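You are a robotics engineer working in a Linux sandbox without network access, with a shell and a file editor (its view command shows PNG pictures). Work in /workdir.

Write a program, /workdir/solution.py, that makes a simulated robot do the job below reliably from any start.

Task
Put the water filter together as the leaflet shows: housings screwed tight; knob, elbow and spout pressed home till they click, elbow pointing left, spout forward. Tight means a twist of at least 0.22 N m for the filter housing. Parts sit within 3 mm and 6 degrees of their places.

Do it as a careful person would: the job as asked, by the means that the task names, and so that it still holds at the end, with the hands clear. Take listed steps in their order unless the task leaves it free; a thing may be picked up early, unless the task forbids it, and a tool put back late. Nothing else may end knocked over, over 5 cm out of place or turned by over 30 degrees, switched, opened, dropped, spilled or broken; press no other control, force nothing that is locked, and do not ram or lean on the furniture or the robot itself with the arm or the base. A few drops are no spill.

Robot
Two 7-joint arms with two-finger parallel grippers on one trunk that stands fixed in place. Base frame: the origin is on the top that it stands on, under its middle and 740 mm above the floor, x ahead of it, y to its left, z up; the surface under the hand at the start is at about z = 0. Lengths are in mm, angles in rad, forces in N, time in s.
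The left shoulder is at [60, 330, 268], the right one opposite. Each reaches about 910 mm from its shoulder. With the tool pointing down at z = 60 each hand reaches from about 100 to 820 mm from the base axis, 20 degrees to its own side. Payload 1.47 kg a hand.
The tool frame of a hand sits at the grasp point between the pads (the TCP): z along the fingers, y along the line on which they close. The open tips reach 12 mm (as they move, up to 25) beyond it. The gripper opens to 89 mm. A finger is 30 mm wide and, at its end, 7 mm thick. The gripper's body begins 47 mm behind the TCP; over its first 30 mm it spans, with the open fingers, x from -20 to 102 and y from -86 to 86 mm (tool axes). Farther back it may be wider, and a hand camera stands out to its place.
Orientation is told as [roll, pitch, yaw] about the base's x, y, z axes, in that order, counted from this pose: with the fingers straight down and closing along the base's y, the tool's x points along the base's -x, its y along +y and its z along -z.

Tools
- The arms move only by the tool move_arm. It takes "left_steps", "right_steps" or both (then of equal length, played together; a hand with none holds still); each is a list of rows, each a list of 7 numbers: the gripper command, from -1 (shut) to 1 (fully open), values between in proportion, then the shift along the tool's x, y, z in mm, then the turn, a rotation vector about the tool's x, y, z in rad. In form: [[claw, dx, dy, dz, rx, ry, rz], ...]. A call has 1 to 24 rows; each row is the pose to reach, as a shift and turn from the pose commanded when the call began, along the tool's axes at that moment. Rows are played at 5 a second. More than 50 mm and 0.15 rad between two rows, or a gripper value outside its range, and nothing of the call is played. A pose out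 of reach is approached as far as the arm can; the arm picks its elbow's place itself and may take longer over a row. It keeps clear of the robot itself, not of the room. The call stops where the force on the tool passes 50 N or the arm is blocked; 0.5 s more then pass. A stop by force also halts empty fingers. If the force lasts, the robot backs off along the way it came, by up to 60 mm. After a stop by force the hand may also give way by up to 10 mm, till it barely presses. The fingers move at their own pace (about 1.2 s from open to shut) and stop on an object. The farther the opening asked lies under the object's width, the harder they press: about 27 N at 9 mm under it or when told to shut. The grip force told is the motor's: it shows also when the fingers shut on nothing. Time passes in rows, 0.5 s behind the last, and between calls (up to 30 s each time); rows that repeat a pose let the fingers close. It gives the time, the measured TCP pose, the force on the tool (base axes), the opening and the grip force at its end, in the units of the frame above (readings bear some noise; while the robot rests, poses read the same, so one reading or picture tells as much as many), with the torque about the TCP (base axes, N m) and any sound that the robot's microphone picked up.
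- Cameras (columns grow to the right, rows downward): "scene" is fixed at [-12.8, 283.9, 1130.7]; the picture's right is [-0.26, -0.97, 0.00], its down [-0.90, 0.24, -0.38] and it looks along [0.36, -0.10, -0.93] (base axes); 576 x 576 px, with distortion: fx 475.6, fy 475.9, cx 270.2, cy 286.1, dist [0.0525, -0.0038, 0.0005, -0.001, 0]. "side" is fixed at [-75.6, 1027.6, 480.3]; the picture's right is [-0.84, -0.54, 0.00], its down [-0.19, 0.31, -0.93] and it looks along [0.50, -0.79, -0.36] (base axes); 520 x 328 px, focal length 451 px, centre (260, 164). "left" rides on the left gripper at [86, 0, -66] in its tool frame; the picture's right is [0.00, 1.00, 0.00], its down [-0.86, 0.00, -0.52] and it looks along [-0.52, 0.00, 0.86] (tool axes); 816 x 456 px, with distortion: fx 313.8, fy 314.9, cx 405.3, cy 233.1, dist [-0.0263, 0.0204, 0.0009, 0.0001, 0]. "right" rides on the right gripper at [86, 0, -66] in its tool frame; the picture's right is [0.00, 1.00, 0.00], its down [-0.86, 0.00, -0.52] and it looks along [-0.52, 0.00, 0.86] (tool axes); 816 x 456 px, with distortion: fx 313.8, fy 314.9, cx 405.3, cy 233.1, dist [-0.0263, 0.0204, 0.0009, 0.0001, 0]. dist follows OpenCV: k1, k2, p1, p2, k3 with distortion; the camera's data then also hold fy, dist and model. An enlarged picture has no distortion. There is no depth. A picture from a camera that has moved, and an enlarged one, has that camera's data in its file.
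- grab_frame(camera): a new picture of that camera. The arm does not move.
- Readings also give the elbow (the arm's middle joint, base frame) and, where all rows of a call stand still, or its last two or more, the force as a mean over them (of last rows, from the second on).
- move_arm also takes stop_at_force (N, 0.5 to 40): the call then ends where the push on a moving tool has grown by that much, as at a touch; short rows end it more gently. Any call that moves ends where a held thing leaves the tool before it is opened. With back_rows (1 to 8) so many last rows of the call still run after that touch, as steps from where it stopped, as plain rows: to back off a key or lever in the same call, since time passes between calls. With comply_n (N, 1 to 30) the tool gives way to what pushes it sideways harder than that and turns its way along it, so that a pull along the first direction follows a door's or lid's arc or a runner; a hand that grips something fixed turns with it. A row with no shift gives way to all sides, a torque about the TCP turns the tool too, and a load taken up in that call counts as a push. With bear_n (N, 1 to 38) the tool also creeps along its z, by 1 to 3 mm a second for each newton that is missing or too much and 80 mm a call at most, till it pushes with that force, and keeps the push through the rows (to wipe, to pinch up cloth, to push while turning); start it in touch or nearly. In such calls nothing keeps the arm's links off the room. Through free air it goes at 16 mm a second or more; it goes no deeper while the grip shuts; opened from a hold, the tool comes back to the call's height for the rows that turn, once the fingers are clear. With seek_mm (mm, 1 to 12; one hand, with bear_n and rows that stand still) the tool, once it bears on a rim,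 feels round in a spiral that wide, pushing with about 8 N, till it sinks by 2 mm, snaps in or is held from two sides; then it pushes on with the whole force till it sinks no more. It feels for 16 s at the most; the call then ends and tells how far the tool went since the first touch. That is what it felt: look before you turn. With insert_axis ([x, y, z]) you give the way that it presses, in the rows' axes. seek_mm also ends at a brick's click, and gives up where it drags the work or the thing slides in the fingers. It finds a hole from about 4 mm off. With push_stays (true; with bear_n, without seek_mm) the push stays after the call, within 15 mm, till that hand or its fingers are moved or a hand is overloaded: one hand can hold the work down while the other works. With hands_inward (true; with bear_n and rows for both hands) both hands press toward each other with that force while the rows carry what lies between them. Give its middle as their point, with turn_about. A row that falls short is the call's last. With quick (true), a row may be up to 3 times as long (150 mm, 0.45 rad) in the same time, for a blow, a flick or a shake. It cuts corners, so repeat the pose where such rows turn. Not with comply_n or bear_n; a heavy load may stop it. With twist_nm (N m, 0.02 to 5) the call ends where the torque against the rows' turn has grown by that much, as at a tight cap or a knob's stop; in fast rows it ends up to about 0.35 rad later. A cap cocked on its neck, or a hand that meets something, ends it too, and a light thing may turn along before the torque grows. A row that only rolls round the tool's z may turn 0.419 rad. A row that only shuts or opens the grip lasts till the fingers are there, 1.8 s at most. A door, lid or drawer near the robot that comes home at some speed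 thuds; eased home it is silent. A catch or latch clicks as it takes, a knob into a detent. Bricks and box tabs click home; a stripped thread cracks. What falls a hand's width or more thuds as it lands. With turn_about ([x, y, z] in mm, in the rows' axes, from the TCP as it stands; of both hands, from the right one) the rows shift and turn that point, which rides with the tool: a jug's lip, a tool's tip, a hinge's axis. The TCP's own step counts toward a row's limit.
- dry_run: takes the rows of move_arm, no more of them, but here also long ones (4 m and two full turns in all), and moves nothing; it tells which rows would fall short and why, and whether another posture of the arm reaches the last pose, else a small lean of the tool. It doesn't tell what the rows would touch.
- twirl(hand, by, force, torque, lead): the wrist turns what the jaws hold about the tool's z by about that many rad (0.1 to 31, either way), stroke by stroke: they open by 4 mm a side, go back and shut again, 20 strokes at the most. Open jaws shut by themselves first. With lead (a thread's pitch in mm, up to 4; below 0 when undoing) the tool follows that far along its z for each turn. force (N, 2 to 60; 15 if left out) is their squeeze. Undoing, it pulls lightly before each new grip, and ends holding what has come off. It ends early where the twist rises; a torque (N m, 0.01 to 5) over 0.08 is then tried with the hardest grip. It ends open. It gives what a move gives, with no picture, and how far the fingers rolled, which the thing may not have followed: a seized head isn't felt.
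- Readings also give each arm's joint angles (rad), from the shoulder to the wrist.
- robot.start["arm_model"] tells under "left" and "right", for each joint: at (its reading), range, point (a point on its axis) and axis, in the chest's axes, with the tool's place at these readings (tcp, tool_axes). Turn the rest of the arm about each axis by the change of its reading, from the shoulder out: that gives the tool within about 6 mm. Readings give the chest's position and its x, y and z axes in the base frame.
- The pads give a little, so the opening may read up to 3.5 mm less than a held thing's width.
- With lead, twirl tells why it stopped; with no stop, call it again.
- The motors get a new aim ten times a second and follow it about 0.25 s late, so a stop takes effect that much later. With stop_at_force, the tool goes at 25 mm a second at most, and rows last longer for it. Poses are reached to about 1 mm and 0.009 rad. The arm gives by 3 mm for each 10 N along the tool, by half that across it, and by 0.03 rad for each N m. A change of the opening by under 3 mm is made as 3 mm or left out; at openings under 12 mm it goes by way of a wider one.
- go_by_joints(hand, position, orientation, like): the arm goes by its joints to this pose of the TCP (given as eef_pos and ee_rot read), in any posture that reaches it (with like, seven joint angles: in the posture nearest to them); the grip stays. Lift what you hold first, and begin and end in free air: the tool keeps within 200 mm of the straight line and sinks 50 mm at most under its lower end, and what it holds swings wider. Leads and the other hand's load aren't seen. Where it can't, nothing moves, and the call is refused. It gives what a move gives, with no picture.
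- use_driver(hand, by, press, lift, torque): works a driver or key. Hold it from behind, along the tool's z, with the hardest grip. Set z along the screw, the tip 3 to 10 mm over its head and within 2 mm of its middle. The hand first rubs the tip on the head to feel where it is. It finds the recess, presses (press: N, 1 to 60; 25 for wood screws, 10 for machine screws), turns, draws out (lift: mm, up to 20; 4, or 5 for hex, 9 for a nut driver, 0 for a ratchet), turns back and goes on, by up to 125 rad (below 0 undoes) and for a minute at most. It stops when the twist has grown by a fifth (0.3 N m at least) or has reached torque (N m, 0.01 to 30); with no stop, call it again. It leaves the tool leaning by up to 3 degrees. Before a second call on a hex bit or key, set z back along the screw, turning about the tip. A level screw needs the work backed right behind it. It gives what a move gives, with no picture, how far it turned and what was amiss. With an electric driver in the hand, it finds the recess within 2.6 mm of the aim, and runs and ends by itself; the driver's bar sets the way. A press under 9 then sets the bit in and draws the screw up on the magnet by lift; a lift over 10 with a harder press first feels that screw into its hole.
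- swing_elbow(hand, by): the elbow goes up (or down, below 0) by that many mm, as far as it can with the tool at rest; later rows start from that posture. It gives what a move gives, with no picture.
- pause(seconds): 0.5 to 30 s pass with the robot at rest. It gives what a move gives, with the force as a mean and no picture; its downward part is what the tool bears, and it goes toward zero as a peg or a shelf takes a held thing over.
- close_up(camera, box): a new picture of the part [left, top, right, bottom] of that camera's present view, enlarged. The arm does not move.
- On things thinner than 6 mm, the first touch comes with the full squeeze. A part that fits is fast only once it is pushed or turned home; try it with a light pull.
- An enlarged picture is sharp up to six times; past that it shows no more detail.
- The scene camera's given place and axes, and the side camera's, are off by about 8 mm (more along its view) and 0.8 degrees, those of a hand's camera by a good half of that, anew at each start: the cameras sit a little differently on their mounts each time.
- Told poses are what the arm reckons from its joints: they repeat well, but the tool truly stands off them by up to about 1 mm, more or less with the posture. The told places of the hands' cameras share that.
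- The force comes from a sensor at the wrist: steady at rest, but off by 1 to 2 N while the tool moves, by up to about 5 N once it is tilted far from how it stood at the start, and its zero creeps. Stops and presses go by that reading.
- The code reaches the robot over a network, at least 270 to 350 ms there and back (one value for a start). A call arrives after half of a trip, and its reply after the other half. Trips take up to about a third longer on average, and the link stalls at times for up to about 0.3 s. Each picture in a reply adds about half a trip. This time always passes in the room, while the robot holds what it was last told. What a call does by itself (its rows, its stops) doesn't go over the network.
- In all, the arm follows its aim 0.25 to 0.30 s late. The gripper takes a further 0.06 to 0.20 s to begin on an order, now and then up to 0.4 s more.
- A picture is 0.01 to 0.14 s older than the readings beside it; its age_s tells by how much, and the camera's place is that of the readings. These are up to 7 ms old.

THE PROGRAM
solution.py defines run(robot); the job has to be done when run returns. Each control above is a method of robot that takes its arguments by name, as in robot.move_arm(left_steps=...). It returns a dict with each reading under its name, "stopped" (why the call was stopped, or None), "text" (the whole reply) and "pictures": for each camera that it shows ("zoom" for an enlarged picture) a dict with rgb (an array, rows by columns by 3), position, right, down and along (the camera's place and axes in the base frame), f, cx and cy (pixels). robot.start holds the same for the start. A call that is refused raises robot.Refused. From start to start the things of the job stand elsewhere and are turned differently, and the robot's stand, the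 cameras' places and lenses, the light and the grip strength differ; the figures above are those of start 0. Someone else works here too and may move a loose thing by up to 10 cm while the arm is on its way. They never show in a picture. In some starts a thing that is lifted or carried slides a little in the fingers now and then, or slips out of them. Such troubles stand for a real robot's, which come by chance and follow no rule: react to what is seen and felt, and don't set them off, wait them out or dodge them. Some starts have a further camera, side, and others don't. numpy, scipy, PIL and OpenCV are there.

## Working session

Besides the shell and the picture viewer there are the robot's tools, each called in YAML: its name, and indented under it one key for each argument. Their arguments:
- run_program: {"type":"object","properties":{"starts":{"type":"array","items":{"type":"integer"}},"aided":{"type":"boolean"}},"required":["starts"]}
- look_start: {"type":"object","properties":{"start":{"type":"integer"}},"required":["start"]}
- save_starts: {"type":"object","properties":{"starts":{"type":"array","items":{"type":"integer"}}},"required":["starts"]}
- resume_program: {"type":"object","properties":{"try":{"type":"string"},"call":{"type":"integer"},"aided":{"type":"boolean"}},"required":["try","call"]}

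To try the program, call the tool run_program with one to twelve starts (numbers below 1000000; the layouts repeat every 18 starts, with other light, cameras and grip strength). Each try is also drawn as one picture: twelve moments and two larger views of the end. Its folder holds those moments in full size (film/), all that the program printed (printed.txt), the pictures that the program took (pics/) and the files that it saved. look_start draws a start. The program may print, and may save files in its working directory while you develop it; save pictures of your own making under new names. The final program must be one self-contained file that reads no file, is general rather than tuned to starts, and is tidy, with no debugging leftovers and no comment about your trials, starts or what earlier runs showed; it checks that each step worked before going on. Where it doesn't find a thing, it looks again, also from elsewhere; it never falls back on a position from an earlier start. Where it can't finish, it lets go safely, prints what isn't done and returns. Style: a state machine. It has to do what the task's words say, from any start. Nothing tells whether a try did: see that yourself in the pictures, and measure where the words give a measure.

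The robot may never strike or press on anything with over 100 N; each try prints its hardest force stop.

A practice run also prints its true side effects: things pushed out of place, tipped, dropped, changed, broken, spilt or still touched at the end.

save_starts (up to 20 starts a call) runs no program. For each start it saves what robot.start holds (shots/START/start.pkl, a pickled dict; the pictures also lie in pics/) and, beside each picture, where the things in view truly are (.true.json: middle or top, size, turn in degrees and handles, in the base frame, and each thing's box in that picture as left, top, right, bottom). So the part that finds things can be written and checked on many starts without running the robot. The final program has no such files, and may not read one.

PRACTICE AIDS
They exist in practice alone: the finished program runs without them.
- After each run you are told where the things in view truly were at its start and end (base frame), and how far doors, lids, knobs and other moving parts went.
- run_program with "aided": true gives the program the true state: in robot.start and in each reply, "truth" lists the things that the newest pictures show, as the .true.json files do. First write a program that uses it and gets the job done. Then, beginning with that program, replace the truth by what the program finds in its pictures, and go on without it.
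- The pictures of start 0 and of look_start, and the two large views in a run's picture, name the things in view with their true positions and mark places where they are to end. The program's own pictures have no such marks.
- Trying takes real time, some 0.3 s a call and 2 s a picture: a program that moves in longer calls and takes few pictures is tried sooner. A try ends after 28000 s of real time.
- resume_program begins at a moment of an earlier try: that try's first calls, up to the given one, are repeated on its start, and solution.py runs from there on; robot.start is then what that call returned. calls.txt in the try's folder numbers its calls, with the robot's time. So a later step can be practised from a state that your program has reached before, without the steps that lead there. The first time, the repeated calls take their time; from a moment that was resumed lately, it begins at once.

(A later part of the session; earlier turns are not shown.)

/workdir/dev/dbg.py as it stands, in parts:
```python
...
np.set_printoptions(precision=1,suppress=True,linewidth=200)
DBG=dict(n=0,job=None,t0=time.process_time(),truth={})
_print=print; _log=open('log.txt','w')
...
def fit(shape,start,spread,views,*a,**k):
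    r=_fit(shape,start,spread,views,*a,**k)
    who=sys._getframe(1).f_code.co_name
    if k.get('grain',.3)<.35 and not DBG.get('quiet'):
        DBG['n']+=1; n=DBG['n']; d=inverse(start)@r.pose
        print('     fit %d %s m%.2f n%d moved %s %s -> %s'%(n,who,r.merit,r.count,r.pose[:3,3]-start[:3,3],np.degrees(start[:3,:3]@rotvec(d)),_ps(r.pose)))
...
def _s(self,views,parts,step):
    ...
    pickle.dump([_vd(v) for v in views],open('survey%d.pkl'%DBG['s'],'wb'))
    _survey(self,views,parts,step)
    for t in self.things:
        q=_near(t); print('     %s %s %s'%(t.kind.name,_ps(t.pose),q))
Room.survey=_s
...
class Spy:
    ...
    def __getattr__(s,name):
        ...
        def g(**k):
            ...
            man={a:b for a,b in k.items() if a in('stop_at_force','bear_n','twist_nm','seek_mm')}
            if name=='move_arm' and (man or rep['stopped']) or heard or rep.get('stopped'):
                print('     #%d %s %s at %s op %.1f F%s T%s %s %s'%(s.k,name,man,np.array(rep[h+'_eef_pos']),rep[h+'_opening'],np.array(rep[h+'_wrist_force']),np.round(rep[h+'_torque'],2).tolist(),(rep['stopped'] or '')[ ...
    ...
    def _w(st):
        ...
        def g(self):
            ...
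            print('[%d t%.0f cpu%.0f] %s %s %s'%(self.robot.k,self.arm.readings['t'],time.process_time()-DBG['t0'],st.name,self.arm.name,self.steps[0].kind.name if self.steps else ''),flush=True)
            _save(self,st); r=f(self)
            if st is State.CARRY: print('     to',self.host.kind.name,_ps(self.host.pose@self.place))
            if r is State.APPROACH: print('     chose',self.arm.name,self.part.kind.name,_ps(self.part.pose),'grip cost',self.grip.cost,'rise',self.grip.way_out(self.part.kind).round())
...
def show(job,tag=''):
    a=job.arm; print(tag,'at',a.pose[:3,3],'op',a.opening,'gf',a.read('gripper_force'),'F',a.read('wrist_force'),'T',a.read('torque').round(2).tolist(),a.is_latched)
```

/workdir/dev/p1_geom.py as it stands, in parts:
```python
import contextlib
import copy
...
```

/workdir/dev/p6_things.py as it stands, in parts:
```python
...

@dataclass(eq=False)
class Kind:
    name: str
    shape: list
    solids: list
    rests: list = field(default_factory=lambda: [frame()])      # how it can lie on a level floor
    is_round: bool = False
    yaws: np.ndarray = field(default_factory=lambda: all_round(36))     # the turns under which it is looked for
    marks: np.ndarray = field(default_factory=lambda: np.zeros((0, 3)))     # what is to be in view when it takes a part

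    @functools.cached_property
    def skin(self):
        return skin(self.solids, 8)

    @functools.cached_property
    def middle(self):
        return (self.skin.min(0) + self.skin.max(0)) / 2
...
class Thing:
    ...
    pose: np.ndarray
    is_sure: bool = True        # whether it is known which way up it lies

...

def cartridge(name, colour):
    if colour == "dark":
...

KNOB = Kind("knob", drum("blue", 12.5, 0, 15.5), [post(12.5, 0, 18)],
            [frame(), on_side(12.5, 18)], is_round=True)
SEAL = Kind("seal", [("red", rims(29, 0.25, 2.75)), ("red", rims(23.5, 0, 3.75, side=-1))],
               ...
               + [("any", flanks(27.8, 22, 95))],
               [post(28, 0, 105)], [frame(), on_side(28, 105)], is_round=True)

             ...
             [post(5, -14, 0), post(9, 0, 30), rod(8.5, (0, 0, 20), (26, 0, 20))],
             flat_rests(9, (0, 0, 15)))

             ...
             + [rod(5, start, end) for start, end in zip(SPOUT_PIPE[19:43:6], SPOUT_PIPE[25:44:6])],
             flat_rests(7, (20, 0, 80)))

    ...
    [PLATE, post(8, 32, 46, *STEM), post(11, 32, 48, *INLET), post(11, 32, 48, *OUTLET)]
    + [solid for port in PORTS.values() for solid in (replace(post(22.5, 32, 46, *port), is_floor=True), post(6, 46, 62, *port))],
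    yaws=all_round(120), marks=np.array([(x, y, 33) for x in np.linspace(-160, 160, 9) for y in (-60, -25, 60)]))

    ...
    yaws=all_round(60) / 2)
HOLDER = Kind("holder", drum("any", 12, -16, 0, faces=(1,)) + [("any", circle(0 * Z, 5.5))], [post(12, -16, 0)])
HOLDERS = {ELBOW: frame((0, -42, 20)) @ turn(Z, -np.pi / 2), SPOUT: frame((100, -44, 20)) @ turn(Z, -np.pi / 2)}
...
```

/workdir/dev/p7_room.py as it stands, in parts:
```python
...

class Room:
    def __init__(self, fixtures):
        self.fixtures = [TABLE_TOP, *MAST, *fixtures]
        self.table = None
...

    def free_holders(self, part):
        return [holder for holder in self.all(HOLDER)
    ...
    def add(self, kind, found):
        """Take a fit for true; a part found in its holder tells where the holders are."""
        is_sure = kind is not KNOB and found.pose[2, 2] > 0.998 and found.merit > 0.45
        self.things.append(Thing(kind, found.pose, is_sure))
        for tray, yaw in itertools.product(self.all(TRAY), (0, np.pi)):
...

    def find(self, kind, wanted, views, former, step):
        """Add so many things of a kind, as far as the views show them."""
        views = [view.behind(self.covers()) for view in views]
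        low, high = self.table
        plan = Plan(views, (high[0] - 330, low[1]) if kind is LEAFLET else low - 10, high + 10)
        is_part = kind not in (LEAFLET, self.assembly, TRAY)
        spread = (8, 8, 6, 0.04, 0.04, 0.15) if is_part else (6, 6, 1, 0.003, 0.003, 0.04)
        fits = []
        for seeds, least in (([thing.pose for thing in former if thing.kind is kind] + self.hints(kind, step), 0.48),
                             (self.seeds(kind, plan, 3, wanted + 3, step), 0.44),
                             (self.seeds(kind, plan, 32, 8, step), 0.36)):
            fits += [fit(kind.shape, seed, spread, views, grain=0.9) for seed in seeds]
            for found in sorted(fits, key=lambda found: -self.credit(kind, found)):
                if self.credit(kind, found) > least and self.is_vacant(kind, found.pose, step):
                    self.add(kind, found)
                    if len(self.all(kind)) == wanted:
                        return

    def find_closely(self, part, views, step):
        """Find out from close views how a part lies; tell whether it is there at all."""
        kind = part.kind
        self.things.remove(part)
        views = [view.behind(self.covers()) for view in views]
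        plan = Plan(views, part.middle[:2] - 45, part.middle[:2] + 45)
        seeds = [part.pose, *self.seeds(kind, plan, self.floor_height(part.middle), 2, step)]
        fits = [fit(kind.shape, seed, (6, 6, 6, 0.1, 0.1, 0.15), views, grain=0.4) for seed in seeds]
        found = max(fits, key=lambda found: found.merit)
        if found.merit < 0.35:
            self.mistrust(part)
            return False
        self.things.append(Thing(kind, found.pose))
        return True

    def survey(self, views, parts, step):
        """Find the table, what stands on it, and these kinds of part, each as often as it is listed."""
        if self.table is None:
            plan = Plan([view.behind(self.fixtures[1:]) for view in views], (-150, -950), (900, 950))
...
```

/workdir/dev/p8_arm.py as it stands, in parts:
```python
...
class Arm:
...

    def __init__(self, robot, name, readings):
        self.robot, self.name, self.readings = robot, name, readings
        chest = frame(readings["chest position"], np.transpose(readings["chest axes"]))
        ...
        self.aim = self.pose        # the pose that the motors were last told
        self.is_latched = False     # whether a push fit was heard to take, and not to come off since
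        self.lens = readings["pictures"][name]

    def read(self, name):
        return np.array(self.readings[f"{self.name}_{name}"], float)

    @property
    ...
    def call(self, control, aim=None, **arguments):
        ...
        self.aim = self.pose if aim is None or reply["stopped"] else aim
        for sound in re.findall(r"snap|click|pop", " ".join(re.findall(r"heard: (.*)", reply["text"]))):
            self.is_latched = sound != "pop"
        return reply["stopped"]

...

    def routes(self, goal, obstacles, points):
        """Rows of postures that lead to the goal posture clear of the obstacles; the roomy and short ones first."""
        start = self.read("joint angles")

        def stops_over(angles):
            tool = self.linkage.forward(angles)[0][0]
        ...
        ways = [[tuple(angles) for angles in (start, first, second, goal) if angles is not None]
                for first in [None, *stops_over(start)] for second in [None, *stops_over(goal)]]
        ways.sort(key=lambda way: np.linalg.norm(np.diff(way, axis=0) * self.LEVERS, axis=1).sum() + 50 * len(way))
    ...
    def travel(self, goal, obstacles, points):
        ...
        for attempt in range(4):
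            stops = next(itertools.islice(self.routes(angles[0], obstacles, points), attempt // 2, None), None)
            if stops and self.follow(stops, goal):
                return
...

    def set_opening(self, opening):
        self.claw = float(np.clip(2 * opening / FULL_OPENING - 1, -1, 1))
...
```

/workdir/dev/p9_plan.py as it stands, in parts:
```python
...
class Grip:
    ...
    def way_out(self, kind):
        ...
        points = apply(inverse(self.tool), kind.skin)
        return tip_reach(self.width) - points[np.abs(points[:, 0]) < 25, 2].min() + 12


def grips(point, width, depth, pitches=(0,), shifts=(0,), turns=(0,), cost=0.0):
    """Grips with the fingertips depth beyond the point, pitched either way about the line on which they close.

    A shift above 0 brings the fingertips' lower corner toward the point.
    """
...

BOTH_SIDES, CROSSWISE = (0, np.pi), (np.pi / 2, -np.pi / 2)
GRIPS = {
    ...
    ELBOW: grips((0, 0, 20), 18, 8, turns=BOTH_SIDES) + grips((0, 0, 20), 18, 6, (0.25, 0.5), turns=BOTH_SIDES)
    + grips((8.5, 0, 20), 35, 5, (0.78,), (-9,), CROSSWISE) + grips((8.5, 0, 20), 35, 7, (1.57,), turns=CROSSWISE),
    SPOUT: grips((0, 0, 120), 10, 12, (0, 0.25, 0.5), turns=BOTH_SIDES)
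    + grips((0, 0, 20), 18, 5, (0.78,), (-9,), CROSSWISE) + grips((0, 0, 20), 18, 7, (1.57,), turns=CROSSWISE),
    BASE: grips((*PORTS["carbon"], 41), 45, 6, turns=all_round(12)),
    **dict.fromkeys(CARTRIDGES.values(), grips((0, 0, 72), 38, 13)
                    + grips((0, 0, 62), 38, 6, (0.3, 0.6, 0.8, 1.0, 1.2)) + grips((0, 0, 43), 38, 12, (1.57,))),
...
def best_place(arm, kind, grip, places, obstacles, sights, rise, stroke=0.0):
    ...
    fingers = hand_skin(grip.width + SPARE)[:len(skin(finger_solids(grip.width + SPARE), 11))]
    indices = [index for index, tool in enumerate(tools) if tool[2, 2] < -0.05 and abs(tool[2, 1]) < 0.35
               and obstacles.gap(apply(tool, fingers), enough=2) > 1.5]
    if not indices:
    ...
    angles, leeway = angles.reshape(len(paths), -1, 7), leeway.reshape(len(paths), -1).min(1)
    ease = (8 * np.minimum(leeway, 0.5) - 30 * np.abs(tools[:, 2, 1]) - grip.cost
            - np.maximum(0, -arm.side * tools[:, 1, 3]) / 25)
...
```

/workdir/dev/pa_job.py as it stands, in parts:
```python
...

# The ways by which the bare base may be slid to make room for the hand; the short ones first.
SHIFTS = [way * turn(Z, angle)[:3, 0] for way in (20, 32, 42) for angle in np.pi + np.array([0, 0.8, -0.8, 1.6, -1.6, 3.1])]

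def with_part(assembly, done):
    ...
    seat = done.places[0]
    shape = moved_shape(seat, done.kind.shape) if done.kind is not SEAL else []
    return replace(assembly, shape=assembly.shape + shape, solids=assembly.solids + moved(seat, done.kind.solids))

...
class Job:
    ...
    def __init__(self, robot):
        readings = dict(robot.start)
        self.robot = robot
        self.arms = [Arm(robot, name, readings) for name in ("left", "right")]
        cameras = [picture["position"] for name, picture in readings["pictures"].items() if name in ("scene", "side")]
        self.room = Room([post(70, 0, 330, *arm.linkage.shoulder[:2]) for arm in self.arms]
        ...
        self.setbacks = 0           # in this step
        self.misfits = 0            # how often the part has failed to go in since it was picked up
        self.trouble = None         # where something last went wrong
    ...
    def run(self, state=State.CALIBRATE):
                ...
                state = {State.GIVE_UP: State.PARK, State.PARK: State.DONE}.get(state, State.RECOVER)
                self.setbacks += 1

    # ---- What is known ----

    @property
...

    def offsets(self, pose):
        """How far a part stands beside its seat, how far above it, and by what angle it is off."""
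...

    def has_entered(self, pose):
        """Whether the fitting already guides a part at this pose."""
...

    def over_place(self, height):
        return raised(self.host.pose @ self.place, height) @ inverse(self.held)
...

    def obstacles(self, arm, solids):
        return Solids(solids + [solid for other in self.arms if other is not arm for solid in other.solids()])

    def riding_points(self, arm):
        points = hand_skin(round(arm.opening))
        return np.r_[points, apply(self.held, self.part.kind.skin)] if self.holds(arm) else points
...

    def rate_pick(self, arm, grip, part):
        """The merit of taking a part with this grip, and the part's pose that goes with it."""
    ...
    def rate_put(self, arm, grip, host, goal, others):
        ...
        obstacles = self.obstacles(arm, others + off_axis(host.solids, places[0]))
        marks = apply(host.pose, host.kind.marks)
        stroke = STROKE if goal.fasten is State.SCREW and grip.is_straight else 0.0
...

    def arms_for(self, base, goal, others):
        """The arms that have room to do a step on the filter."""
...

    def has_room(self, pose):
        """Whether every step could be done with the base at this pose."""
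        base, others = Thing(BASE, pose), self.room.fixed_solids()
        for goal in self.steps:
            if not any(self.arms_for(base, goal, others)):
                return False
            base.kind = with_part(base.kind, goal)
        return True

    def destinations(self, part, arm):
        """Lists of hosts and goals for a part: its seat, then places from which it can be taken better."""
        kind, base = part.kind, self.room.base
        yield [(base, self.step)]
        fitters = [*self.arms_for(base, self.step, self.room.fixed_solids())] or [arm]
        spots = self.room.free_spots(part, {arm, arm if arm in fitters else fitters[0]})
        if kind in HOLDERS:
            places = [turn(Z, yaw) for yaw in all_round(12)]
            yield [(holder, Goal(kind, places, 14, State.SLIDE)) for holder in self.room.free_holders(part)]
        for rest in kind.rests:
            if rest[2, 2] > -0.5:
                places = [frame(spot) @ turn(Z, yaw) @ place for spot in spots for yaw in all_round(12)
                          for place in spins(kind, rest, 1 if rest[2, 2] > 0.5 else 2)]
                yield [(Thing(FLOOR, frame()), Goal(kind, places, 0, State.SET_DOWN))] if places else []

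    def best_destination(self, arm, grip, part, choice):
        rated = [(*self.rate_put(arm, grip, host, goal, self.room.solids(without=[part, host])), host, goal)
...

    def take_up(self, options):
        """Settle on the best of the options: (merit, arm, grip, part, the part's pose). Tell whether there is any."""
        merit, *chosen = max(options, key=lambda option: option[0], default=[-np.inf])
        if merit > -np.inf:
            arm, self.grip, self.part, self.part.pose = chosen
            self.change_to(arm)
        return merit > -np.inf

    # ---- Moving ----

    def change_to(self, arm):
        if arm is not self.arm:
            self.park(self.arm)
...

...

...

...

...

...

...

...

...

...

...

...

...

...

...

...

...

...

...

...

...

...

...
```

```bash
cd /workdir/dev; cat > ed.py <<'E'
def sub(f,a,b,n=1):
    s=open(f).read(); assert a in s,(f,a); open(f,'w').write(s.replace(a,b,n))
def method(f,name,new,cls_indent='    '):
    import re
    s=open(f).read()
    m=re.search(r'^%sdef %s\(.*?(?=^\n*%s(def |@|# ----)|^\n*(def |class |@|# ----|[A-Z])|\Z)'%(cls_indent,name,cls_indent),s,re.S|re.M); assert m,(f,name)
    open(f,'w').write(s[:m.start()]+(new.strip('\n')+'\n' if new.strip() else '')+(s[m.end():] if new.strip() else s[m.end():].lstrip('\n')))
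E
python3 - <<'E'
from ed import *
# --- self hiding
s=open('p4_solids.py').read().rstrip('\n')+'''


def self_hidden(shape, solids):
    """The shape without the edges that its own solids hide."""
    cover = Solids([replace(solid, half=solid.half - 0.7) for solid in solids])

    def merged(features, eye):
        columns = [np.concatenate(column) for column in zip(*(feature(eye) for feature in features))]
        seen = ~cover.hides(eye, columns[0])
        return [column[seen] for column in columns]

    return [(colour, functools.partial(merged, [feature for its, feature in shape if its == colour]))
            for colour in dict(shape)]
'''
open('p4_solids.py','w').write(s)
f='p6_things.py'
sub(f,'''    shape: list
''','''    edges: list
''')
sub(f,'''    is_round: bool = False
    yaws: np.ndarray = field(default_factory=lambda: all_round(36))     # the turns under which it is looked for
    marks: np.ndarray = field(default_factory=lambda: np.zeros((0, 3)))     # what is to be in view when it takes a part
''','''    yaws: np.ndarray = field(default_factory=lambda: all_round(36))     # the turns under which it is looked for
    marks: tuple = ()       # what is to be in view when it takes a part
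    is_round: bool = False
    hides_itself: bool = False

    @functools.cached_property
    def shape(self):
        return self_hidden(self.edges, self.solids) if self.hides_itself else self.edges
''')
sub(f,"# whether it is known which way up it lies","# whether it is well known where and how it lies")
sub(f,'''KNOB = Kind("knob", drum("blue", 12.5, 0, 15.5), [post(12.5, 0, 18)],
            [frame(), on_side(12.5, 18)], is_round=True)''','''KNOB = Kind("knob", drum("blue", 12.5, 0, 15.5) + [("any", circle(0 * Z, 3.7, -1))], [post(12.5, 0, 18)],
            [frame(), on_side(12.5, 18), on_head(18)], is_round=True)''')
sub(f,"[frame(), on_side(28, 105)]","[frame(), on_side(28, 105), on_head(105)]")
sub(f,'''def cartridge(''','''def on_head(length):
    return frame(length * Z) @ turn(Y, np.pi)


def cartridge(''')
sub(f,"flat_rests(9, (0, 0, 15)))","flat_rests(9, (0, 0, 15)), hides_itself=True)")
sub(f,"flat_rests(7, (20, 0, 80)))","flat_rests(7, (20, 0, 80)), hides_itself=True)")
sub(f,'''    + [solid for port in PORTS.values() for solid in (replace(post(22.5, 32, 46, *port), is_floor=True), post(6, 46, 62, *port))],
    yaws=all_round(120), marks=np.array([(x, y, 33) for x in np.linspace(-160, 160, 9) for y in (-60, -25, 60)]))''',
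'''    + [replace(post(22.5, 32, 46, *port), is_floor=True) for port in PORTS.values()]
    + [post(6, 46, 62, *port) for port in PORTS.values()],
    yaws=all_round(120), marks=tuple(itertools.product(np.linspace(-160, 160, 9), (-60, -25, 60), [33])),
    hides_itself=True)''')
sub(f,'[post(12, -16, 0)])','[post(12, -16, 0)])')
# --- room
f='p7_room.py'
method(f,'find','''
    def find(self, kind, wanted, views, former, step):
        """Add things of a kind till there are so many, as far as the views show them."""
        views = [view.behind(self.covers()) for view in views]
        low, high = self.table
        plan = Plan(views, (high[0] - 330, low[1]) if kind is LEAFLET else low - 10, high + 10)
        is_part = kind not in (LEAFLET, self.assembly, TRAY)
        spread = (8, 8, 6, 0.04, 0.04, 0.15) if is_part else (6, 6, 1, 0.003, 0.003, 0.04)
        known = [thing.pose for thing in former if thing.kind is kind] + self.hints(kind, step)
        fits = []

        def leaning():
            for found in sorted(fits, key=lambda found: -self.credit(kind, found))[:12]:
                if self.is_vacant(kind, found.pose, step):
                    yield from (raised(found.pose, height) for height in (4, 14))

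        searches = [(known, spread, 0.5), (self.seeds(kind, plan, 3, wanted + 3, step), spread, 0.46),
                    (self.seeds(kind, plan, 32, 8, step), spread, 0.46), (leaning() if is_part else [], LEANING, 0.38)]
        for seeds, spread, least in searches:
            if len(self.all(kind)) < wanted:
                fits += [fit_middle(kind, seed, spread, views, grain=0.9) for seed in seeds]
            for found in sorted(fits, key=lambda found: -self.credit(kind, found)):
                if len(self.all(kind)) < wanted and self.credit(kind, found) > least:
                    if self.is_vacant(kind, found.pose, step):
                        self.add(kind, found)
''')
method(f,'find_closely','''
    def find_closely(self, part, views, step):
        """Find out from close views how a part lies; tell whether it is there at all."""
        kind = part.kind
        self.things.remove(part)
        views = [view.behind(self.covers()) for view in views]
        plan = Plan(views, part.middle[:2] - 45, part.middle[:2] + 45)
        seeds = [part.pose, *self.seeds(kind, plan, self.floor_height(part.middle), 2, step)]
        fits = [fit_middle(kind, seed, (6, 6, 6, 0.1, 0.1, 0.15), views, grain=0.4) for seed in seeds]
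        if max(found.merit for found in fits) < 0.55:
            fits += [fit_middle(kind, found.pose, LEANING, views, grain=0.4) for found in fits]
        found = max(fits, key=lambda found: found.merit)
        if found.merit < 0.38:
            self.mistrust(part)
            return False
        self.things.append(Thing(kind, found.pose))
        return True
''')
method(f,'survey','''
    def is_in_sight(self, thing, views):
        point = thing.middle[None]
        return any(distance(view.pose, thing.pose) < 600 and view.shows(point, border=40)[0] for view in views)

    def survey(self, views, parts, step):
        """Find the table, what stands on it, and these kinds of part, each as often as it is listed.

        What is known stays as it is where the views don't show it.
        """
        if self.table is None:
            plan = Plan([view.behind(self.fixtures[1:]) for view in views], (-150, -950), (900, 950))
            self.table = plan.extent("green")
            self.things = [Thing(WALL, frame(self.table[1][0] * X))]
        base = self.base
        former = [thing for thing in self.things
                  if (thing is base or thing.kind in PARTS) and self.is_in_sight(thing, views)]
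        self.things = [thing for thing in self.things if thing not in former]
        for kind, wanted in ((LEAFLET, 1), (self.assembly, 1), (TRAY, 2)):
            self.find(kind, wanted, views, former, step)
        if base and not self.base:
            self.things.append(replace(base, is_sure=False))
        for kind in PARTS:
            self.find(kind, parts.count(kind), views, former, step)
''')
sub(f,'''        is_sure = kind is not KNOB and found.pose[2, 2] > 0.998 and found.merit > 0.45
''','''        is_sure = kind not in PARTS or kind is not KNOB and found.pose[2, 2] > 0.998 and found.merit > 0.5
''')
sub(f,'''

class Room:''','''PARTS = [SEAL, HOUSING, CARTRIDGES["sediment"], CARTRIDGES["mineral"], KNOB, CARTRIDGES["carbon"], SPOUT, ELBOW]
LEANING = (9, 9, 9, 0.4, 0.4, 0.3)     # how far a part that leans on something may be off a level rest


def fit_middle(kind, start, spread, views, **manner):
    """Fit a thing's pose, turning it about its middle."""
    middle = frame(kind.middle * (kind in PARTS))
    found = fit(moved_shape(inverse(middle), kind.shape), start @ middle, spread, views, **manner)
    return replace(found, pose=found.pose @ inverse(middle))


class Room:''')
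# --- arm
f='p8_arm.py'
sub(f,"def __init__(self, robot, name, readings):\n        self.robot, self.name, self.readings = robot, name, readings",
 "def __init__(self, robot, name, readings, sounds):\n        self.robot, self.name, self.readings, self.sounds = robot, name, readings, sounds")
sub(f,'''        self.is_latched = False     # whether a push fit was heard to take, and not to come off since
''','')
sub(f,'''        self.lens = readings["pictures"][name]
''','''        self.lens = readings["pictures"][name]
        aside = frame(self.linkage.shoulder * (1, 1, 0) + 400 * Z) @ turn(Z, 1.45 * self.side) @ frame(380 * X)
        self.parking = aside @ turn(Z, np.pi) @ DOWN
        self.parked = self.linkage.solve(self.parking)[0][0]
''')
sub(f,'''        for sound in re.findall(r"snap|click|pop", " ".join(re.findall(r"heard: (.*)", reply["text"]))):
            self.is_latched = sound != "pop"
''','''        self.sounds += re.findall(r"snap|click|pop", " ".join(re.findall(r"heard: (.*)", reply["text"])))
''')
sub(f,'''    def routes(self, goal, obstacles, points):
        """Rows of postures that lead to the goal posture clear of the obstacles; the roomy and short ones first."""
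        start = self.read("joint angles")

''','''    def routes(self, start, goal, obstacles, points):
        """Rows of postures that lead from one posture to another clear of the obstacles; the roomy and short first."""
''')
sub(f,"for first in [None, *stops_over(start)] for","for first in [None, self.parked, *stops_over(start)] for")
sub(f,'''            stops = next(itertools.islice(self.routes(angles[0], obstacles, points), attempt // 2, None), None)
''','''            routes = self.routes(self.read("joint angles"), angles[0], obstacles, points)
            stops = next(itertools.islice(routes, attempt // 2, None), None)
''')
sub(f,'''    def set_opening(''','''    def ease(self, free):
        """Give way to what pushes the tool, till the force reads as it did in free air."""
        push = self.read("wrist_force") - free
        if np.linalg.norm(push) > 3:
            self.go(frame(push * (0.15, 0.15, 0.38)) @ self.aim)
            self.aim = self.pose

    def set_opening(''')
# --- plan
f='p9_plan.py'
sub(f,"@dataclass\nclass Grip","@dataclass(eq=False)\nclass Grip")
sub(f,'''BOTH_SIDES, CROSSWISE''','''def stub_grips(rolls):
    """Grips on the elbow's stub alone, with the hand rolled about it."""
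    return [Grip(np.array([18.0, 0, 20]),
                 frame((25, 0, 20)) @ turn(X, side * roll) @ turn(Z, yaw) @ DOWN @ frame((6 - tip_reach(17)) * Z), 17, 6)
            for roll in rolls for side in (1, -1) for yaw in BOTH_SIDES]


def clear_views(choice, kind, point):
    """The grips that keep the hand off a part and leave the camera a view of a point on it."""
    body, cover = Solids(HAND_BODY), Solids([solid for solid in kind.solids if solid.pose[2, 3] > 100])
    return [grip for grip in choice if body.gap(apply(inverse(grip.tool), kind.skin)) > 5
            and not cover.hides((grip.tool @ CAMERA_MOUNT)[:3, 3], np.array([point], float))[0]]


BOTH_SIDES, CROSSWISE''')
sub(f,'''grips((8.5, 0, 20), 35, 7, (1.57,), turns=CROSSWISE),
    SPOUT: grips((0, 0, 120), 10, 12, (0, 0.25, 0.5), turns=BOTH_SIDES)
    + grips((0, 0, 20), 18, 5, (0.78,), (-9,), CROSSWISE) + grips((0, 0, 20), 18, 7, (1.57,), turns=CROSSWISE),''',
'''grips((8.5, 0, 20), 35, 7, (1.57,), turns=CROSSWISE)
    + stub_grips((0.45, 0.7)),
    SPOUT: clear_views(grips((0, 0, 120), 10, 12, (0, 0.25, 0.5), turns=BOTH_SIDES)
                       + grips((0, 0, 20), 18, 5, (0.78,), (-9,), CROSSWISE)
                       + grips((0, 0, 20), 18, 7, (1.57,), turns=CROSSWISE), SPOUT, (0, 0, 0)),''')
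sub(f,'''    indices = [index for index, tool in enumerate(tools) if tool[2, 2] < -0.05 and abs(tool[2, 1]) < 0.35
''','''    slopes = np.abs(tools[:, 2, 1] - grip.tool[2, 1])       # of the line on which the fingers close
    indices = [index for index, tool in enumerate(tools) if tool[2, 2] < 0.02 and slopes[index] < 0.35
''')
sub(f,"30 * np.abs(tools[:, 2, 1])","30 * slopes[indices]")
E
grep -n "tool\[2, 2\] <" p9_plan.py
```

```text
21:        return self.tool[2, 2] < -0.999
93:    indices = [index for index, tool in enumerate(tools) if tool[2, 2] < 0.02 and slopes[index] < 0.35
```

```bash
cd /workdir/dev; python3 - <<'E'
from ed import *
sub('p9_plan.py','tool[2, 2] < 0.02','tool[2, 2] < -0.05')
sub('p1_geom.py','import contextlib','import collections\nimport contextlib')
f='pa_job.py'
sub(f,'''    shape = moved_shape(seat, done.kind.shape) if done.kind is not SEAL else []
    return replace(assembly, shape=assembly.shape + shape, solids=assembly.solids + moved(seat, done.kind.solids))''',
'''    return replace(assembly, edges=assembly.edges + moved_shape(seat, done.kind.edges if done.kind is not SEAL else []),
                   solids=assembly.solids + moved(seat, done.kind.solids))''')
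sub(f,'''        self.robot = robot
        self.arms = [Arm(robot, name, readings) for name in ("left", "right")]''','''        self.robot = robot
        self.sounds = []            # of the push fits, in this step
        self.arms = [Arm(robot, name, readings, self.sounds) for name in ("left", "right")]''')
sub(f,'''        self.misfits = 0 ''','''        self.failures = collections.Counter()       # of each arm and grip, in this step
        self.is_tight = False       # whether this step's housing was felt to be
        self.misfits = 0 ''')
sub(f,'''                self.setbacks += 1

    # ---- What is known''','''                self.setbacks += 1
                self.failures[self.arm, self.grip] += 1

    # ---- What is known''')
sub(f,'''    def has_entered(''','''    def is_fastened(self):
        if self.step.fasten is State.PRESS:
            return self.sounds[-1:] in (["snap"], ["click"])
        return self.is_tight or self.step.fasten is not State.SCREW

    def has_entered(''')
method(f,'obstacles','''
    def obstacles(self, arm, solids):
        """What an arm has to keep clear of: these solids and the other arm, out of the way."""
        return Solids(solids + [solid for other in self.arms if other is not arm for solid in other.solids(other.parked)])
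''')
method(f,'rate_pick','''
    def rate_pick(self, arm, grip, part, others):
        """The merit of taking a part from among the other solids, and the part's pose that goes with it."""
        places, sights = spins(part.kind, part.pose), part.skin[::5]
        merit, index = best_place(arm, part.kind, grip, places, self.obstacles(arm, others), lambda _: sights, 110)
        return merit - 5 * self.failures[arm, grip], places[index or 0]
''')
sub(f,"marks = apply(host.pose, host.kind.marks)","marks = apply(host.pose, np.reshape(host.kind.marks, (-1, 3)))")
method(f,'arms_for','''
    def ways_to_fit(self, base, goal, others):
        """The arms and grips that have room to do a step on the filter."""
        choice = [grip for grip in GRIPS[goal.kind] if grip.is_straight or goal.fasten is not State.SCREW]
        return ((arm, grip) for grip in choice for arm in self.arms
                if grip.cost < 10 and self.rate_put(arm, grip, base, goal, others)[0] > -np.inf)
''')
method(f,'has_room','''
    def has_room(self, pose):
        """Whether every step could be done with the base at this pose; a part in a holder has to come straight."""
        base, others = Thing(BASE, pose), self.room.fixed_solids()
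        for goal in self.steps:
            parts = self.room.all(goal.kind) if goal.kind in HOLDERS else []
            if not any(all(self.rate_pick(arm, grip, part, others)[0] > -np.inf for part in parts)
                       for arm, grip in self.ways_to_fit(base, goal, others)):
                return False
            base.kind = with_part(base.kind, goal)
        return True
''')
method(f,'destinations','''
    def destinations(self, part, arm):
        """Lists of hosts and goals for a part: its seat, then places from which it can be taken better."""
        kind, base = part.kind, self.room.base
        yield [(base, self.step)]
        if kind in HOLDERS and (self.misfits or part.pose[2, 2] < 0.9):
            places = [turn(Z, yaw) for yaw in all_round(12)]
            yield [(holder, Goal(kind, places, 14, State.SLIDE)) for holder in self.room.free_holders()]
        fitters = [fitter for fitter, _ in self.ways_to_fit(base, self.step, self.room.fixed_solids())] or [arm]
        spots = self.room.free_spots(part, {arm, arm if arm in fitters else fitters[0]})
        for rest in kind.rests:
            if rest[2, 2] > -0.5:
                places = [frame(spot) @ turn(Z, yaw) @ place for spot in spots for yaw in all_round(12)
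                          for place in spins(kind, rest, 1 if rest[2, 2] > 0.5 else 2)]
                yield [(Thing(FLOOR, frame()), Goal(kind, places, 0, State.SET_DOWN))] if places else []
''')
sub('p7_room.py','def free_holders(self, part):','def free_holders(self):')
method(f,'take_up','''
    def take_up(self, options):
        """Settle on the best option that an arm can get to: (merit, arm, grip, part, the part's pose).

        Tell whether there is any.
        """
        for merit, arm, grip, part, pose in sorted(options, key=lambda option: -option[0])[:8]:
            angles, leeway = arm.linkage.solve(grip.lookout(part.kind, pose))
            routes = arm.routes(arm.parked, angles[0], self.obstacles(arm, self.room.solids()), hand_skin(89))
            if merit > -np.inf and leeway[0] > 0 and any(routes):
                self.change_to(arm)
                self.grip, self.part, part.pose = grip, part, pose
                return True
        return False
''')
sub('p9_plan.py','''.min() + 12
''','''.min() + 12

    def lookout(self, kind, pose):
        """The tool's pose from which a part is looked at before the hand comes down."""
        way_out = self.way_out(kind)
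        return raised(backed(pose @ self.tool, way_out), max(35, 105 - way_out))
''')
method(f,'travel','''
    def travel(self, arm, goal):
        others = [solid for other in self.arms if other is not arm for solid in other.solids()]
        arm.travel(goal, Solids(self.room.solids() + others), self.riding_points(arm))
        self.check_hold()
''')
method(f,'park','''
    def park(self, arm):
        if distance(arm.pose, arm.parking) > 10:
            self.travel(arm, arm.parking)
''')
method(f,'insert','''
    def insert(self, height):
        """Lower the part to this height above its place, feeling for the hole if it catches on the rim."""
        def is_in():
            return self.height_left() < height + 2.5

        def sink(force):
            for margin, step in ((12, 4), (0, 1.5)):
                way = self.height_left() - height - margin
                if way > 1 and self.lower(raised(self.arm.aim, -way), force, step):
                    break

        free = self.arm.read("wrist_force")
        self.misfits += 1
        sink(5)
        if not is_in():
            self.measure_hold()
        if self.part.kind is SPOUT:
            for offset in TAPS:
                if self.height_left() > self.goal.entry - 4:
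                    self.go(raised(self.arm.aim, 2.5))
                    self.go(frame(apply(self.place, offset) - self.place[:3, 3] @ np.eye(3)) @ self.over_place(self.height_left()))
                    sink(3)
            sink(7)
        elif not is_in():
            self.arm.play(np.zeros((2, 6)), bear_n=9, seek_mm=4, insert_axis=(-self.arm.pose[2, :3]).tolist())
            self.arm.ease(free)
            sink(7)
        if not is_in():
            raise Setback(f"the {self.part.kind.name} does not go in")

    def push_home(self, force, way):
        """Push down over this way with this force at the most, and ease off; tell whether the part has clicked."""
        free = self.arm.read("wrist_force")
        self.lower(raised(self.arm.aim, -way - 0.45 * force), force, 1.2)
        self.arm.ease(free)
        return self.is_fastened()

    def poise_over(self, point):
        """Let go of the part and bring the shut fingertips 8 mm over a point."""
        self.let_go()
        self.go(raised(self.arm.aim, 12))
        self.arm.set_opening(0)
        corners = apply(self.arm.aim, [(x, 0, tip_reach(0)) for x in (-12, 12)])
        tip = corners[corners[:, 2] < corners[:, 2].min() + 3].mean(0)
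        self.go(frame(point + 8 * Z - tip) @ self.arm.aim, step=12)
''')
sub(f,'''frame(apply(self.place, offset) - self.place[:3, 3] @ np.eye(3)) @ self.over_place(self.height_left()))''','''self.over_place(self.height_left(), beside=offset))''')
method(f,'over_place','''
    def over_place(self, height, beside=(0, 0)):
        """The tool's pose that has the held part this high over its place."""
        return raised(self.host.pose @ self.place @ frame((*beside, 0)), height) @ inverse(self.held)
''')
sub(f,'''# The ways by which''','''# Where the spout is tapped down round its hole: it would swing in the fingers if it were slid there.
TAPS = [(0, 0), (1.4, 0), (-1.4, 0), (0.7, 1.2), (-0.7, -1.2), (-0.7, 1.2), (0.7, -1.2), (2.8, 0), (-2.8, 0),
        (2.1, 1.2), (-2.1, -1.2), (-2.1, 1.2), (2.1, -1.2), (4.2, 0), (-4.2, 0), (0, 2.4), (0, -2.4)]

# The ways by which''')
sub(f,'''        for pose in poses:
            self.travel(arm, pose)
''','''        for pose in poses:
            self.travel(arm, pose)
            if not self.holds(arm) and arm.opening < 50:
                arm.set_opening(FULL_OPENING)
''')
method(f,'find_again','''
    def find_again(self, thing, view, spread, least=0.33):
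        """Refine a thing's pose from a close view."""
        found = fit_middle(thing.kind, thing.pose, spread, [view.behind(self.room.covers(without=[thing]))])
        if found.merit < least:
            self.room.mistrust(thing)
            self.trouble, thing.is_sure = thing.middle, False
            raise Setback(f"the {thing.kind.name} is not where it was")
        thing.pose = found.pose
''')
method(f,'find_host','''
    def find_host(self, way):
        """Look at what is to take the part; it may be off by this way."""
        host = self.host
        if host.kind is HOLDER:
            view = self.look(self.arm, box_corners(host.skin.min(0) - 15, host.skin.max(0) + 15))
            self.find_again(host, view, (way, way, 2, 0, 0, 0), least=0.2)
        elif host.kind is not FLOOR:
            host.pose = levelled(host.pose)
            self.find_again(host, self.look(self.arm), (way, way, 2, 0.01, 0.01, way / 200), least=0.3)
''')
method(f,'measure_hold','''
    def measure_hold(self):
        """See how the part sits in the fingers; it may have slid or swung between them."""
        kind, pinch, tool = self.part.kind, frame(self.grip.point), self.arm.pose
        start = tool @ self.held @ pinch
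        view = self.arm.look(np.r_[apply(tool @ self.held, kind.skin), apply(raised(tool @ self.held, -12), kind.skin)])
        closing = tool[:3, 1]
        level = unit(np.cross(closing, Z))
        shape, axes = moved_shape(inverse(pinch), kind.shape), np.c_[level, closing, np.cross(level, closing)]
        twist = 0 if kind.is_round else 0.08
        found = fit(shape, start, (4, 1.5, 6, 0.04, 0.1, twist), [view], axes)
        for drop in (0, 14) if found.merit < 0.55 else ():
            other = fit(shape, raised(start, -drop), (7, 1.5, 10, 0.04, 0.35, twist), [view], axes)
            found = other if other.merit > found.merit + 0.07 else found
        if found.merit > 0.15:
            self.held = inverse(tool) @ found.pose @ inverse(pinch)
''')
method(f,'on_survey','''
    def on_survey(self):
        """Look for the filter and the parts that it still lacks: where something went wrong, then all over."""
        parts = [goal.kind for goal in self.steps[self.held is not None:]]
        needed = {self.step.kind} if self.setbacks else set(parts)
        views = []
        for stations in ([], STATIONS, FURTHER_STATIONS):
            if stations:
                for arm in sorted(self.arms, key=lambda arm: arm is not self.arm):
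                    views += self.look_over(arm, stations)
            elif self.trouble is not None:
                views += self.look_round(self.trouble, 270)
            if views:
                self.room.survey(views, parts, self.step)
                if self.is_base_known() and all(len(self.room.all(kind)) >= parts.count(kind) for kind in needed):
                    break
        self.trouble = None
        if not self.is_base_known():
            raise Setback("the base is not to be seen")
        return State.CARRY if self.held is not None else State.MAKE_ROOM
''')
sub(f,'''    def find_again(''','''    def look_over(self, arm, stations):
        views = []
        for station in stations:
            self.look_from(arm, *station)
            if not self.holds(arm) and arm.opening < FULL_OPENING - 3:
                arm.set_opening(FULL_OPENING)
            views.append(self.look(arm))
        self.park(arm)
        return views

    def find_again(''')
sub(f,'''    def offsets(''','''    def is_base_known(self):
        return self.room.base is not None and self.room.base.is_sure

    def offsets(''')
method(f,'on_make_room','''
    def on_make_room(self):
        """Decide whether the base has to be slid a little, so that the hands have room and reach for every step."""
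        base = self.room.base
        if base.kind is not BASE or self.shift is not None:
            return State.INSPECT
        others = Solids(self.room.covers(without=[base]))
        shifts = [shift for shift in SHIFTS if not shift.any() or others.gap(base.skin + shift) > 5]
        has_room = functools.lru_cache(None)(lambda *shift: self.has_room(frame(shift) @ base.pose))
        shift = next((shift for reserve in (7, 0) for shift in shifts
                      if has_room(*shift) and has_room(*(shift + reserve * X))), SHIFTS[0])
        solids = self.room.solids(without=[base])
        if shift.any() and self.take_up((self.rate_pick(arm, grip, base, solids)[0], arm, grip, base, base.pose)
                                        for arm in self.arms for grip in GRIPS[BASE]):
            self.shift = shift
            return State.APPROACH
        return State.INSPECT
''')
sub(f,"SHIFTS = [way * turn(Z, angle)[:3, 0] for way in (20, 32, 42) for angle in np.pi + np.array([0, 0.8, -0.8, 1.6, -1.6, 3.1])]",
'''SHIFTS = [0 * X] + [way * turn(Z, np.pi + angle)[:3, 0]
                    for way in (20, 30, 38) for angle in (0, 0.8, -0.8, 1.6, -1.6, 2.4, -2.4, 3.1)]''')
sub(f,'''            if self.step.fasten in (State.DROP, State.SLIDE) and self.is_placed(self.part.pose):''','''            if self.is_fastened() and self.is_placed(self.part.pose):''')
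sub(f,'''        picks = [(*self.rate_pick(arm, grip, part), arm, grip, part)''','''        picks = [(*self.rate_pick(arm, grip, part, self.room.solids(without=[part])), arm, grip, part)''')
sub(f,'''        parts = self.room.all(kind)
''','''        parts, self.misfits = self.room.all(kind), 0
''')
sub(f,'''                if merit + AMPLE + 9 - grip.cost > max((option[0] for option in options), default=-np.inf):
''','''                if sum(option[0] > merit + AMPLE + 9 - grip.cost for option in options) < 3:
''')
sub(f,'''                        options.append((merit, arm, grip, self.part, pose))''','''                        options.append((merit - 5 * self.failures[arm, grip], arm, grip, self.part, pose))''')
method(f,'on_approach','''
    def on_approach(self):
        """Come down to the part in two stages, finding it anew at each."""
        part, arm = self.part, self.arm
        twist = 0.15 if not part.kind.is_round or abs(part.pose[2, 2]) < 0.9 else 0.0
        self.trouble = part.middle
        self.travel(arm, self.grip.lookout(part.kind, part.pose))
        arm.set_opening(self.grip.width + SPARE)
        view = arm.look(box_corners(part.skin.min(0) - 15, part.skin.max(0) + 15))
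        self.find_again(part, view, (10, 10, 3, 0.03, 0.03, twist))
        self.go(backed(part.pose @ self.grip.tool, self.grip.way_out(part.kind)))
        self.find_again(part, arm.look(part.skin), (4, 4, 3, 0.04, 0.04, twist / 2), least=0.28)
        return State.GRIP
''')
sub(f,"        self.held, self.misfits = inverse(self.grip.tool), 0\n","        self.held = inverse(self.grip.tool)\n")
sub(f,"        self.find_host([self.arm.look()])\n","        self.find_host(12)\n")
method(f,'on_align','''
    def on_align(self):
        """Find the host and the part in the fingers, from high up and again just over the place."""
        for way, height in ((12, 12), (3, 4)):
            self.find_host(way)
            self.measure_hold()
            self.go(self.over_place(self.goal.entry + height))
        return self.goal.fasten
''')
method(f,'on_press','''
    def on_press(self):
        """Press the knob, elbow or spout home till it clicks: in the fingers or, if it slips in them, from above."""
        kind = self.part.kind
        self.insert(3)
        if self.push_home(17, 3) or self.push_home(24, 1):
            return State.RELEASE
        if kind is not SPOUT:
            self.poise_over(self.seat[:3, 3] + (kind.skin[:, 2].max() + 2) * Z)
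            self.push_home(32, 11)
            self.go(raised(self.arm.aim, 10))
        return State.RELEASE
''')
sub(f,'''                if self.tighten(zero):
                    return State.RELEASE
''','''                self.is_tight = self.tighten(zero)
                if self.is_tight:
                    return State.RELEASE
''')
method(f,'on_release','''
    def on_release(self):
        self.let_go()
        self.part.pose, self.part.is_sure = self.host.pose @ self.place, True
        self.room.things.append(self.part)
        self.go(raised(self.arm.aim, 35))
        if self.goal is self.step:
            return State.VERIFY
        self.setbacks += 1
        return State.CHOOSE if self.setbacks <= self.MOST_SETBACKS else State.GIVE_UP
''')
method(f,'on_verify','''
    def on_verify(self):
        """See that the part sits in its place; one that does but is still loose is taken again."""
        part = self.part
        view = self.arm.look(box_corners(part.skin.min(0) - 10, part.skin.max(0) + 10))
        self.find_again(part, view, (3, 3, 5, 0.08, 0.08, 0.15 * (not part.kind.is_round)), least=0.25)
        if not self.is_placed(part.pose) or not self.is_fastened():
            self.trouble = part.middle
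            raise Setback(f"the {part.kind.name} is not home")
        self.room.things.remove(part)
        return self.next_step()
''')
sub(f,'''        self.setbacks, self.trouble = 0, None
        for arm in self.arms:
            arm.is_latched = False
''','''        self.setbacks, self.trouble, self.is_tight = 0, None, False
        self.sounds.clear()
        self.failures.clear()
''')
method(f,'on_recover','''
    def on_recover(self):
        """Get the hand clear; try again with a part that is still well held, else look at things anew."""
        arm = self.arm
        if self.setbacks > self.MOST_SETBACKS:
            return State.GIVE_UP
        if self.held is not None:
            pose = arm.pose @ self.held
            if self.has_lost_part() or self.part is self.room.base or self.has_entered(pose):
                self.trouble = pose[:3, 3] * (1, 1, 0) + 20 * Z
                self.let_go()
        elif self.part and self.grip and distance(arm.pose, self.part.pose @ self.grip.tool) < 40:
            self.let_go()
        if arm.pose[2, 3] < 240:
            arm.go(raised(arm.aim, 40))
        return State.CARRY if self.held is not None and self.is_base_known() else State.SURVEY
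''')
# dbg
f='dbg.py'
sub(f,"a.is_latched","job.sounds")
sub(f,"    who=sys._getframe(1).f_code.co_name\n","    who=sys._getframe(1).f_code.co_name\n    if who=='fit_middle': who=sys._getframe(2).f_code.co_name\n")
sub(f,"            _save(self,st); r=f(self)\n","""            if self.arm.readings['t']>DBG.get('t_end',T_MAX) or time.time()-DBG['w0']>W_MAX: raise Watchdog()
            _save(self,st); r=f(self)
""")
sub(f,"truth={})","truth={},w0=time.time())\nT_MAX=2300; W_MAX=65*60\nclass Watchdog(BaseException): pass")
sub(f,"def run(robot):\n    spy=Spy(robot)\n","""def run(robot):
    try: _run(robot)
    except Watchdog: print('WATCHDOG')
    import resource; print('     rss',resource.getrusage(0).ru_maxrss//1000)
def _run(robot):
    spy=Spy(robot)
""")
sub(f,"            if name=='move_arm' and (man","            if name=='move_arm' and (man or sys._getframe(3).f_code.co_name=='tighten'")
sub(f,"    _survey(self,views,parts,step)\n    for t in self.things:\n","""    import fcntl; lk=open('/tmp/survey_lock%d'%(os.getpid()%3),'w'); fcntl.flock(lk,fcntl.LOCK_EX)
    before=list(self.things); _survey(self,views,parts,step); lk.close()
    print('     survey',DBG['s'],len(views),'views')
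    for t in self.things:
        if t in before: continue
""")
sub(f,"print('     %s %s %s'%(t.kind.name,_ps(t.pose),q))","print('     found %s %s %s %s'%(t.kind.name,_ps(t.pose),t.is_sure,q.replace('true','T')))")
sub('tp.py',"J.rate_pick(J.arm,J.grip,J.part)","J.rate_pick(J.arm,J.grip,J.part,J.room.solids(without=[J.part]))")
sub('lg.sh',' | grep -v "true \\["','')
E
./b.sh; (./k.sh tp.py 0 1 3 5 6 7 9 > /tmp/o1 2>&1 &  ./k.sh tp.py 2 8 10 11 13 15 16 17 > /tmp/o2 2>&1; wait); cat /tmp/o1 /tmp/o2 | sed 's/; /;/g; s/  */ /g' | cut -c1-420
```

```text
2107 ../solution.py
== 0 3s knob l c0 23/33;seal l c6 34/34;seal l c6 34/34;seal l c6 32/33;sedi l c0 33/34;carb l c3 31/31;mine l c0 31/34;hous r c0 34/32;hous r c0 33/24;hous l c6 13/31;hous l c0 26/28;elbo r c2 23/29;spou r c2 33/19;31s
== 1 4s knob r c0 12/34;seal r c6 31/32;seal r c6 31/32;seal r c6 30/32;sedi r c3 34/32;carb r c0 32/32;mine r c0 33/33;hous r c3 34/32;hous r c0 24/25;hous r c0 33/27;hous r c3 22/32;hous r c0 26/28;elbo r c10 20/25;REST [ 470. -716. 9.] 0.0;elbo r c10 25/34;REST [ 250. -671. 21.] 1.0;elbo r c6 14/27;spou r c0 33/29;38s
== 3 SHIFT [-30. 0. 0.] right 15s knob r c3 32/33;seal l c6 34/31;seal l c6 34/33;seal l c9 32/33;sedi l c0 34/31;carb r c0 28/33;mine l c0 31/34;hous r c0 34/31;hous r c0 32/27;hous r c10 29/11;hous l c0 26/28;elbo r c2 25/24;spou r c0 33/27;44s
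== 5 3s knob r c0 25/33;seal r c6 31/33;seal r c6 31/33;seal r c6 31/33;sedi r c0 34/34;carb r c0 34/33;mine r c0 34/34;hous r c0 34/31;hous r c0 32/27;hous r c8 34/29;hous r c0 26/28;elbo r c2 25/28;spou r c0 33/29;29s
== 6 SHIFT [-38. 0. 0.] right 22s knob r c3 33/33;seal r c6 31/33;seal r c6 31/33;seal r c6 31/33;sedi r c0 34/34;carb r c0 33/33;mine r c0 34/33;hous r c0 34/33;hous r c0 34/27;hous r c8 34/28;hous r c0 26/26;elbo r c0 24/9;spou r c0 33/29;50s
== 7 3s knob l c3 22/32;seal l c6 34/33;seal l c6 34/33;seal l c6 32/31;sedi l c0 34/33;carb l c3 32/33;mine l c0 33/33;hous r c0 34/31;hous r c3 34/32;hous l c0 26/27;hous l c6 21/12;hous l c0 26/24;elbo r c2 24/28;spou l c5 20/10;31s
== 9 3s knob l c0 19/33;seal l c6 34/33;seal l c6 34/32;seal l c6 32/32;sedi l c0 34/34;carb l c3 29/31;mine l c0 31/32;hous r c0 34/33;hous r c3 33/33;hous r c0 26/27;hous r c3 32/32;hous r c0 26/26;elbo r c0 20/8;spou r c0 33/29;33s
== 2 3s knob r c2 30/33;seal r c6 31/33;seal r c6 31/33;seal r c6 30/31;sedi r c0 34/34;carb r c0 34/33;mine r c0 34/32;hous r c0 34/33;hous r c0 34/27;hous r c14 13/24;hous r c0 26/25;elbo r c0 24/21;spou r c0 33/28;33s
== 8 2s knob r c5 14/33;seal l c6 34/29;seal l c6 34/30;seal l c9 26/31;sedi l c0 34/28;carb r c0 22/32;mine l c0 32/30;hous r c0 34/33;hous r c3 34/33;hous r c0 26/27;hous r c3 32/32;hous r c0 26/27;elbo r c0 23/15;spou r c0 33/28;34s
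== 10 3s knob r c0 31/33;seal r c6 31/31;seal r c6 31/32;seal r c6 30/33;sedi r c3 34/32;carb r c0 33/31;mine r c0 34/34;hous r c3 34/31;hous r c0 17/13;hous r c3 33/32;hous r c0 25/26;hous r c8 26/31;hous r c0 26/28;elbo r c10 19/25;REST [ 282. -564. 14.] 0.0;elbo r c10 25/33;REST [ 247. -623. 17.] 1.0;elbo r c10 20/25;REST [ 282. -564. 14.] 0.0;spou r c0 33/29;41s
== 11 3s knob r c2 15/33;seal r c6 31/32;seal r c6 31/33;seal r c6 29/31;sedi r c0 34/34;carb r c0 26/32;mine r c0 34/33;hous r c0 33/31;hous r c3 33/33;hous r c0 26/27;hous r c3 9/26;hous r c0 26/17;elbo r c0 24/19;spou r c5 32/20;32s
== 13 SHIFT [-20. 0. 0.] right 6s knob r c2 31/33;seal r c6 31/33;seal r c6 31/33;seal r c6 30/33;sedi r c0 34/34;carb r c0 33/33;mine r c0 34/33;hous r c0 34/33;hous r c0 34/27;hous r c8 34/31;hous r c0 26/26;elbo r c0 24/9;spou r c0 33/29;33s
== 15 3s knob r c0 30/33;seal r c6 32/33;seal r c6 31/34;seal r c6 31/33;sedi r c0 34/34;carb r c0 34/33;mine r c0 33/33;hous r c0 34/33;hous r c0 34/27;hous r c10 16/31;hous r c0 26/26;elbo r c0 24/9;spou r c0 33/29;30s
== 16 2s knob l c3 7/33;seal l c6 34/33;seal l c6 34/31;seal l c9 32/31;sedi l c0 34/32;carb l c3 33/31;mine l c0 32/31;hous r c0 34/33;hous r c0 33/27;hous l c14 10/27;hous r c0 26/26;elbo r c0 22/13;spou r c0 33/29;31s
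== 17 2s knob r c7 14/32;seal l c6 34/33;seal l c6 34/32;seal l c6 28/32;sedi l c0 34/34;carb l c3 32/32;mine l c0 31/32;hous r c0 34/33;hous r c0 33/27;hous r c8 30/32;hous r c0 26/26;elbo r c0 22/9;spou r c0 33/29;30s
```

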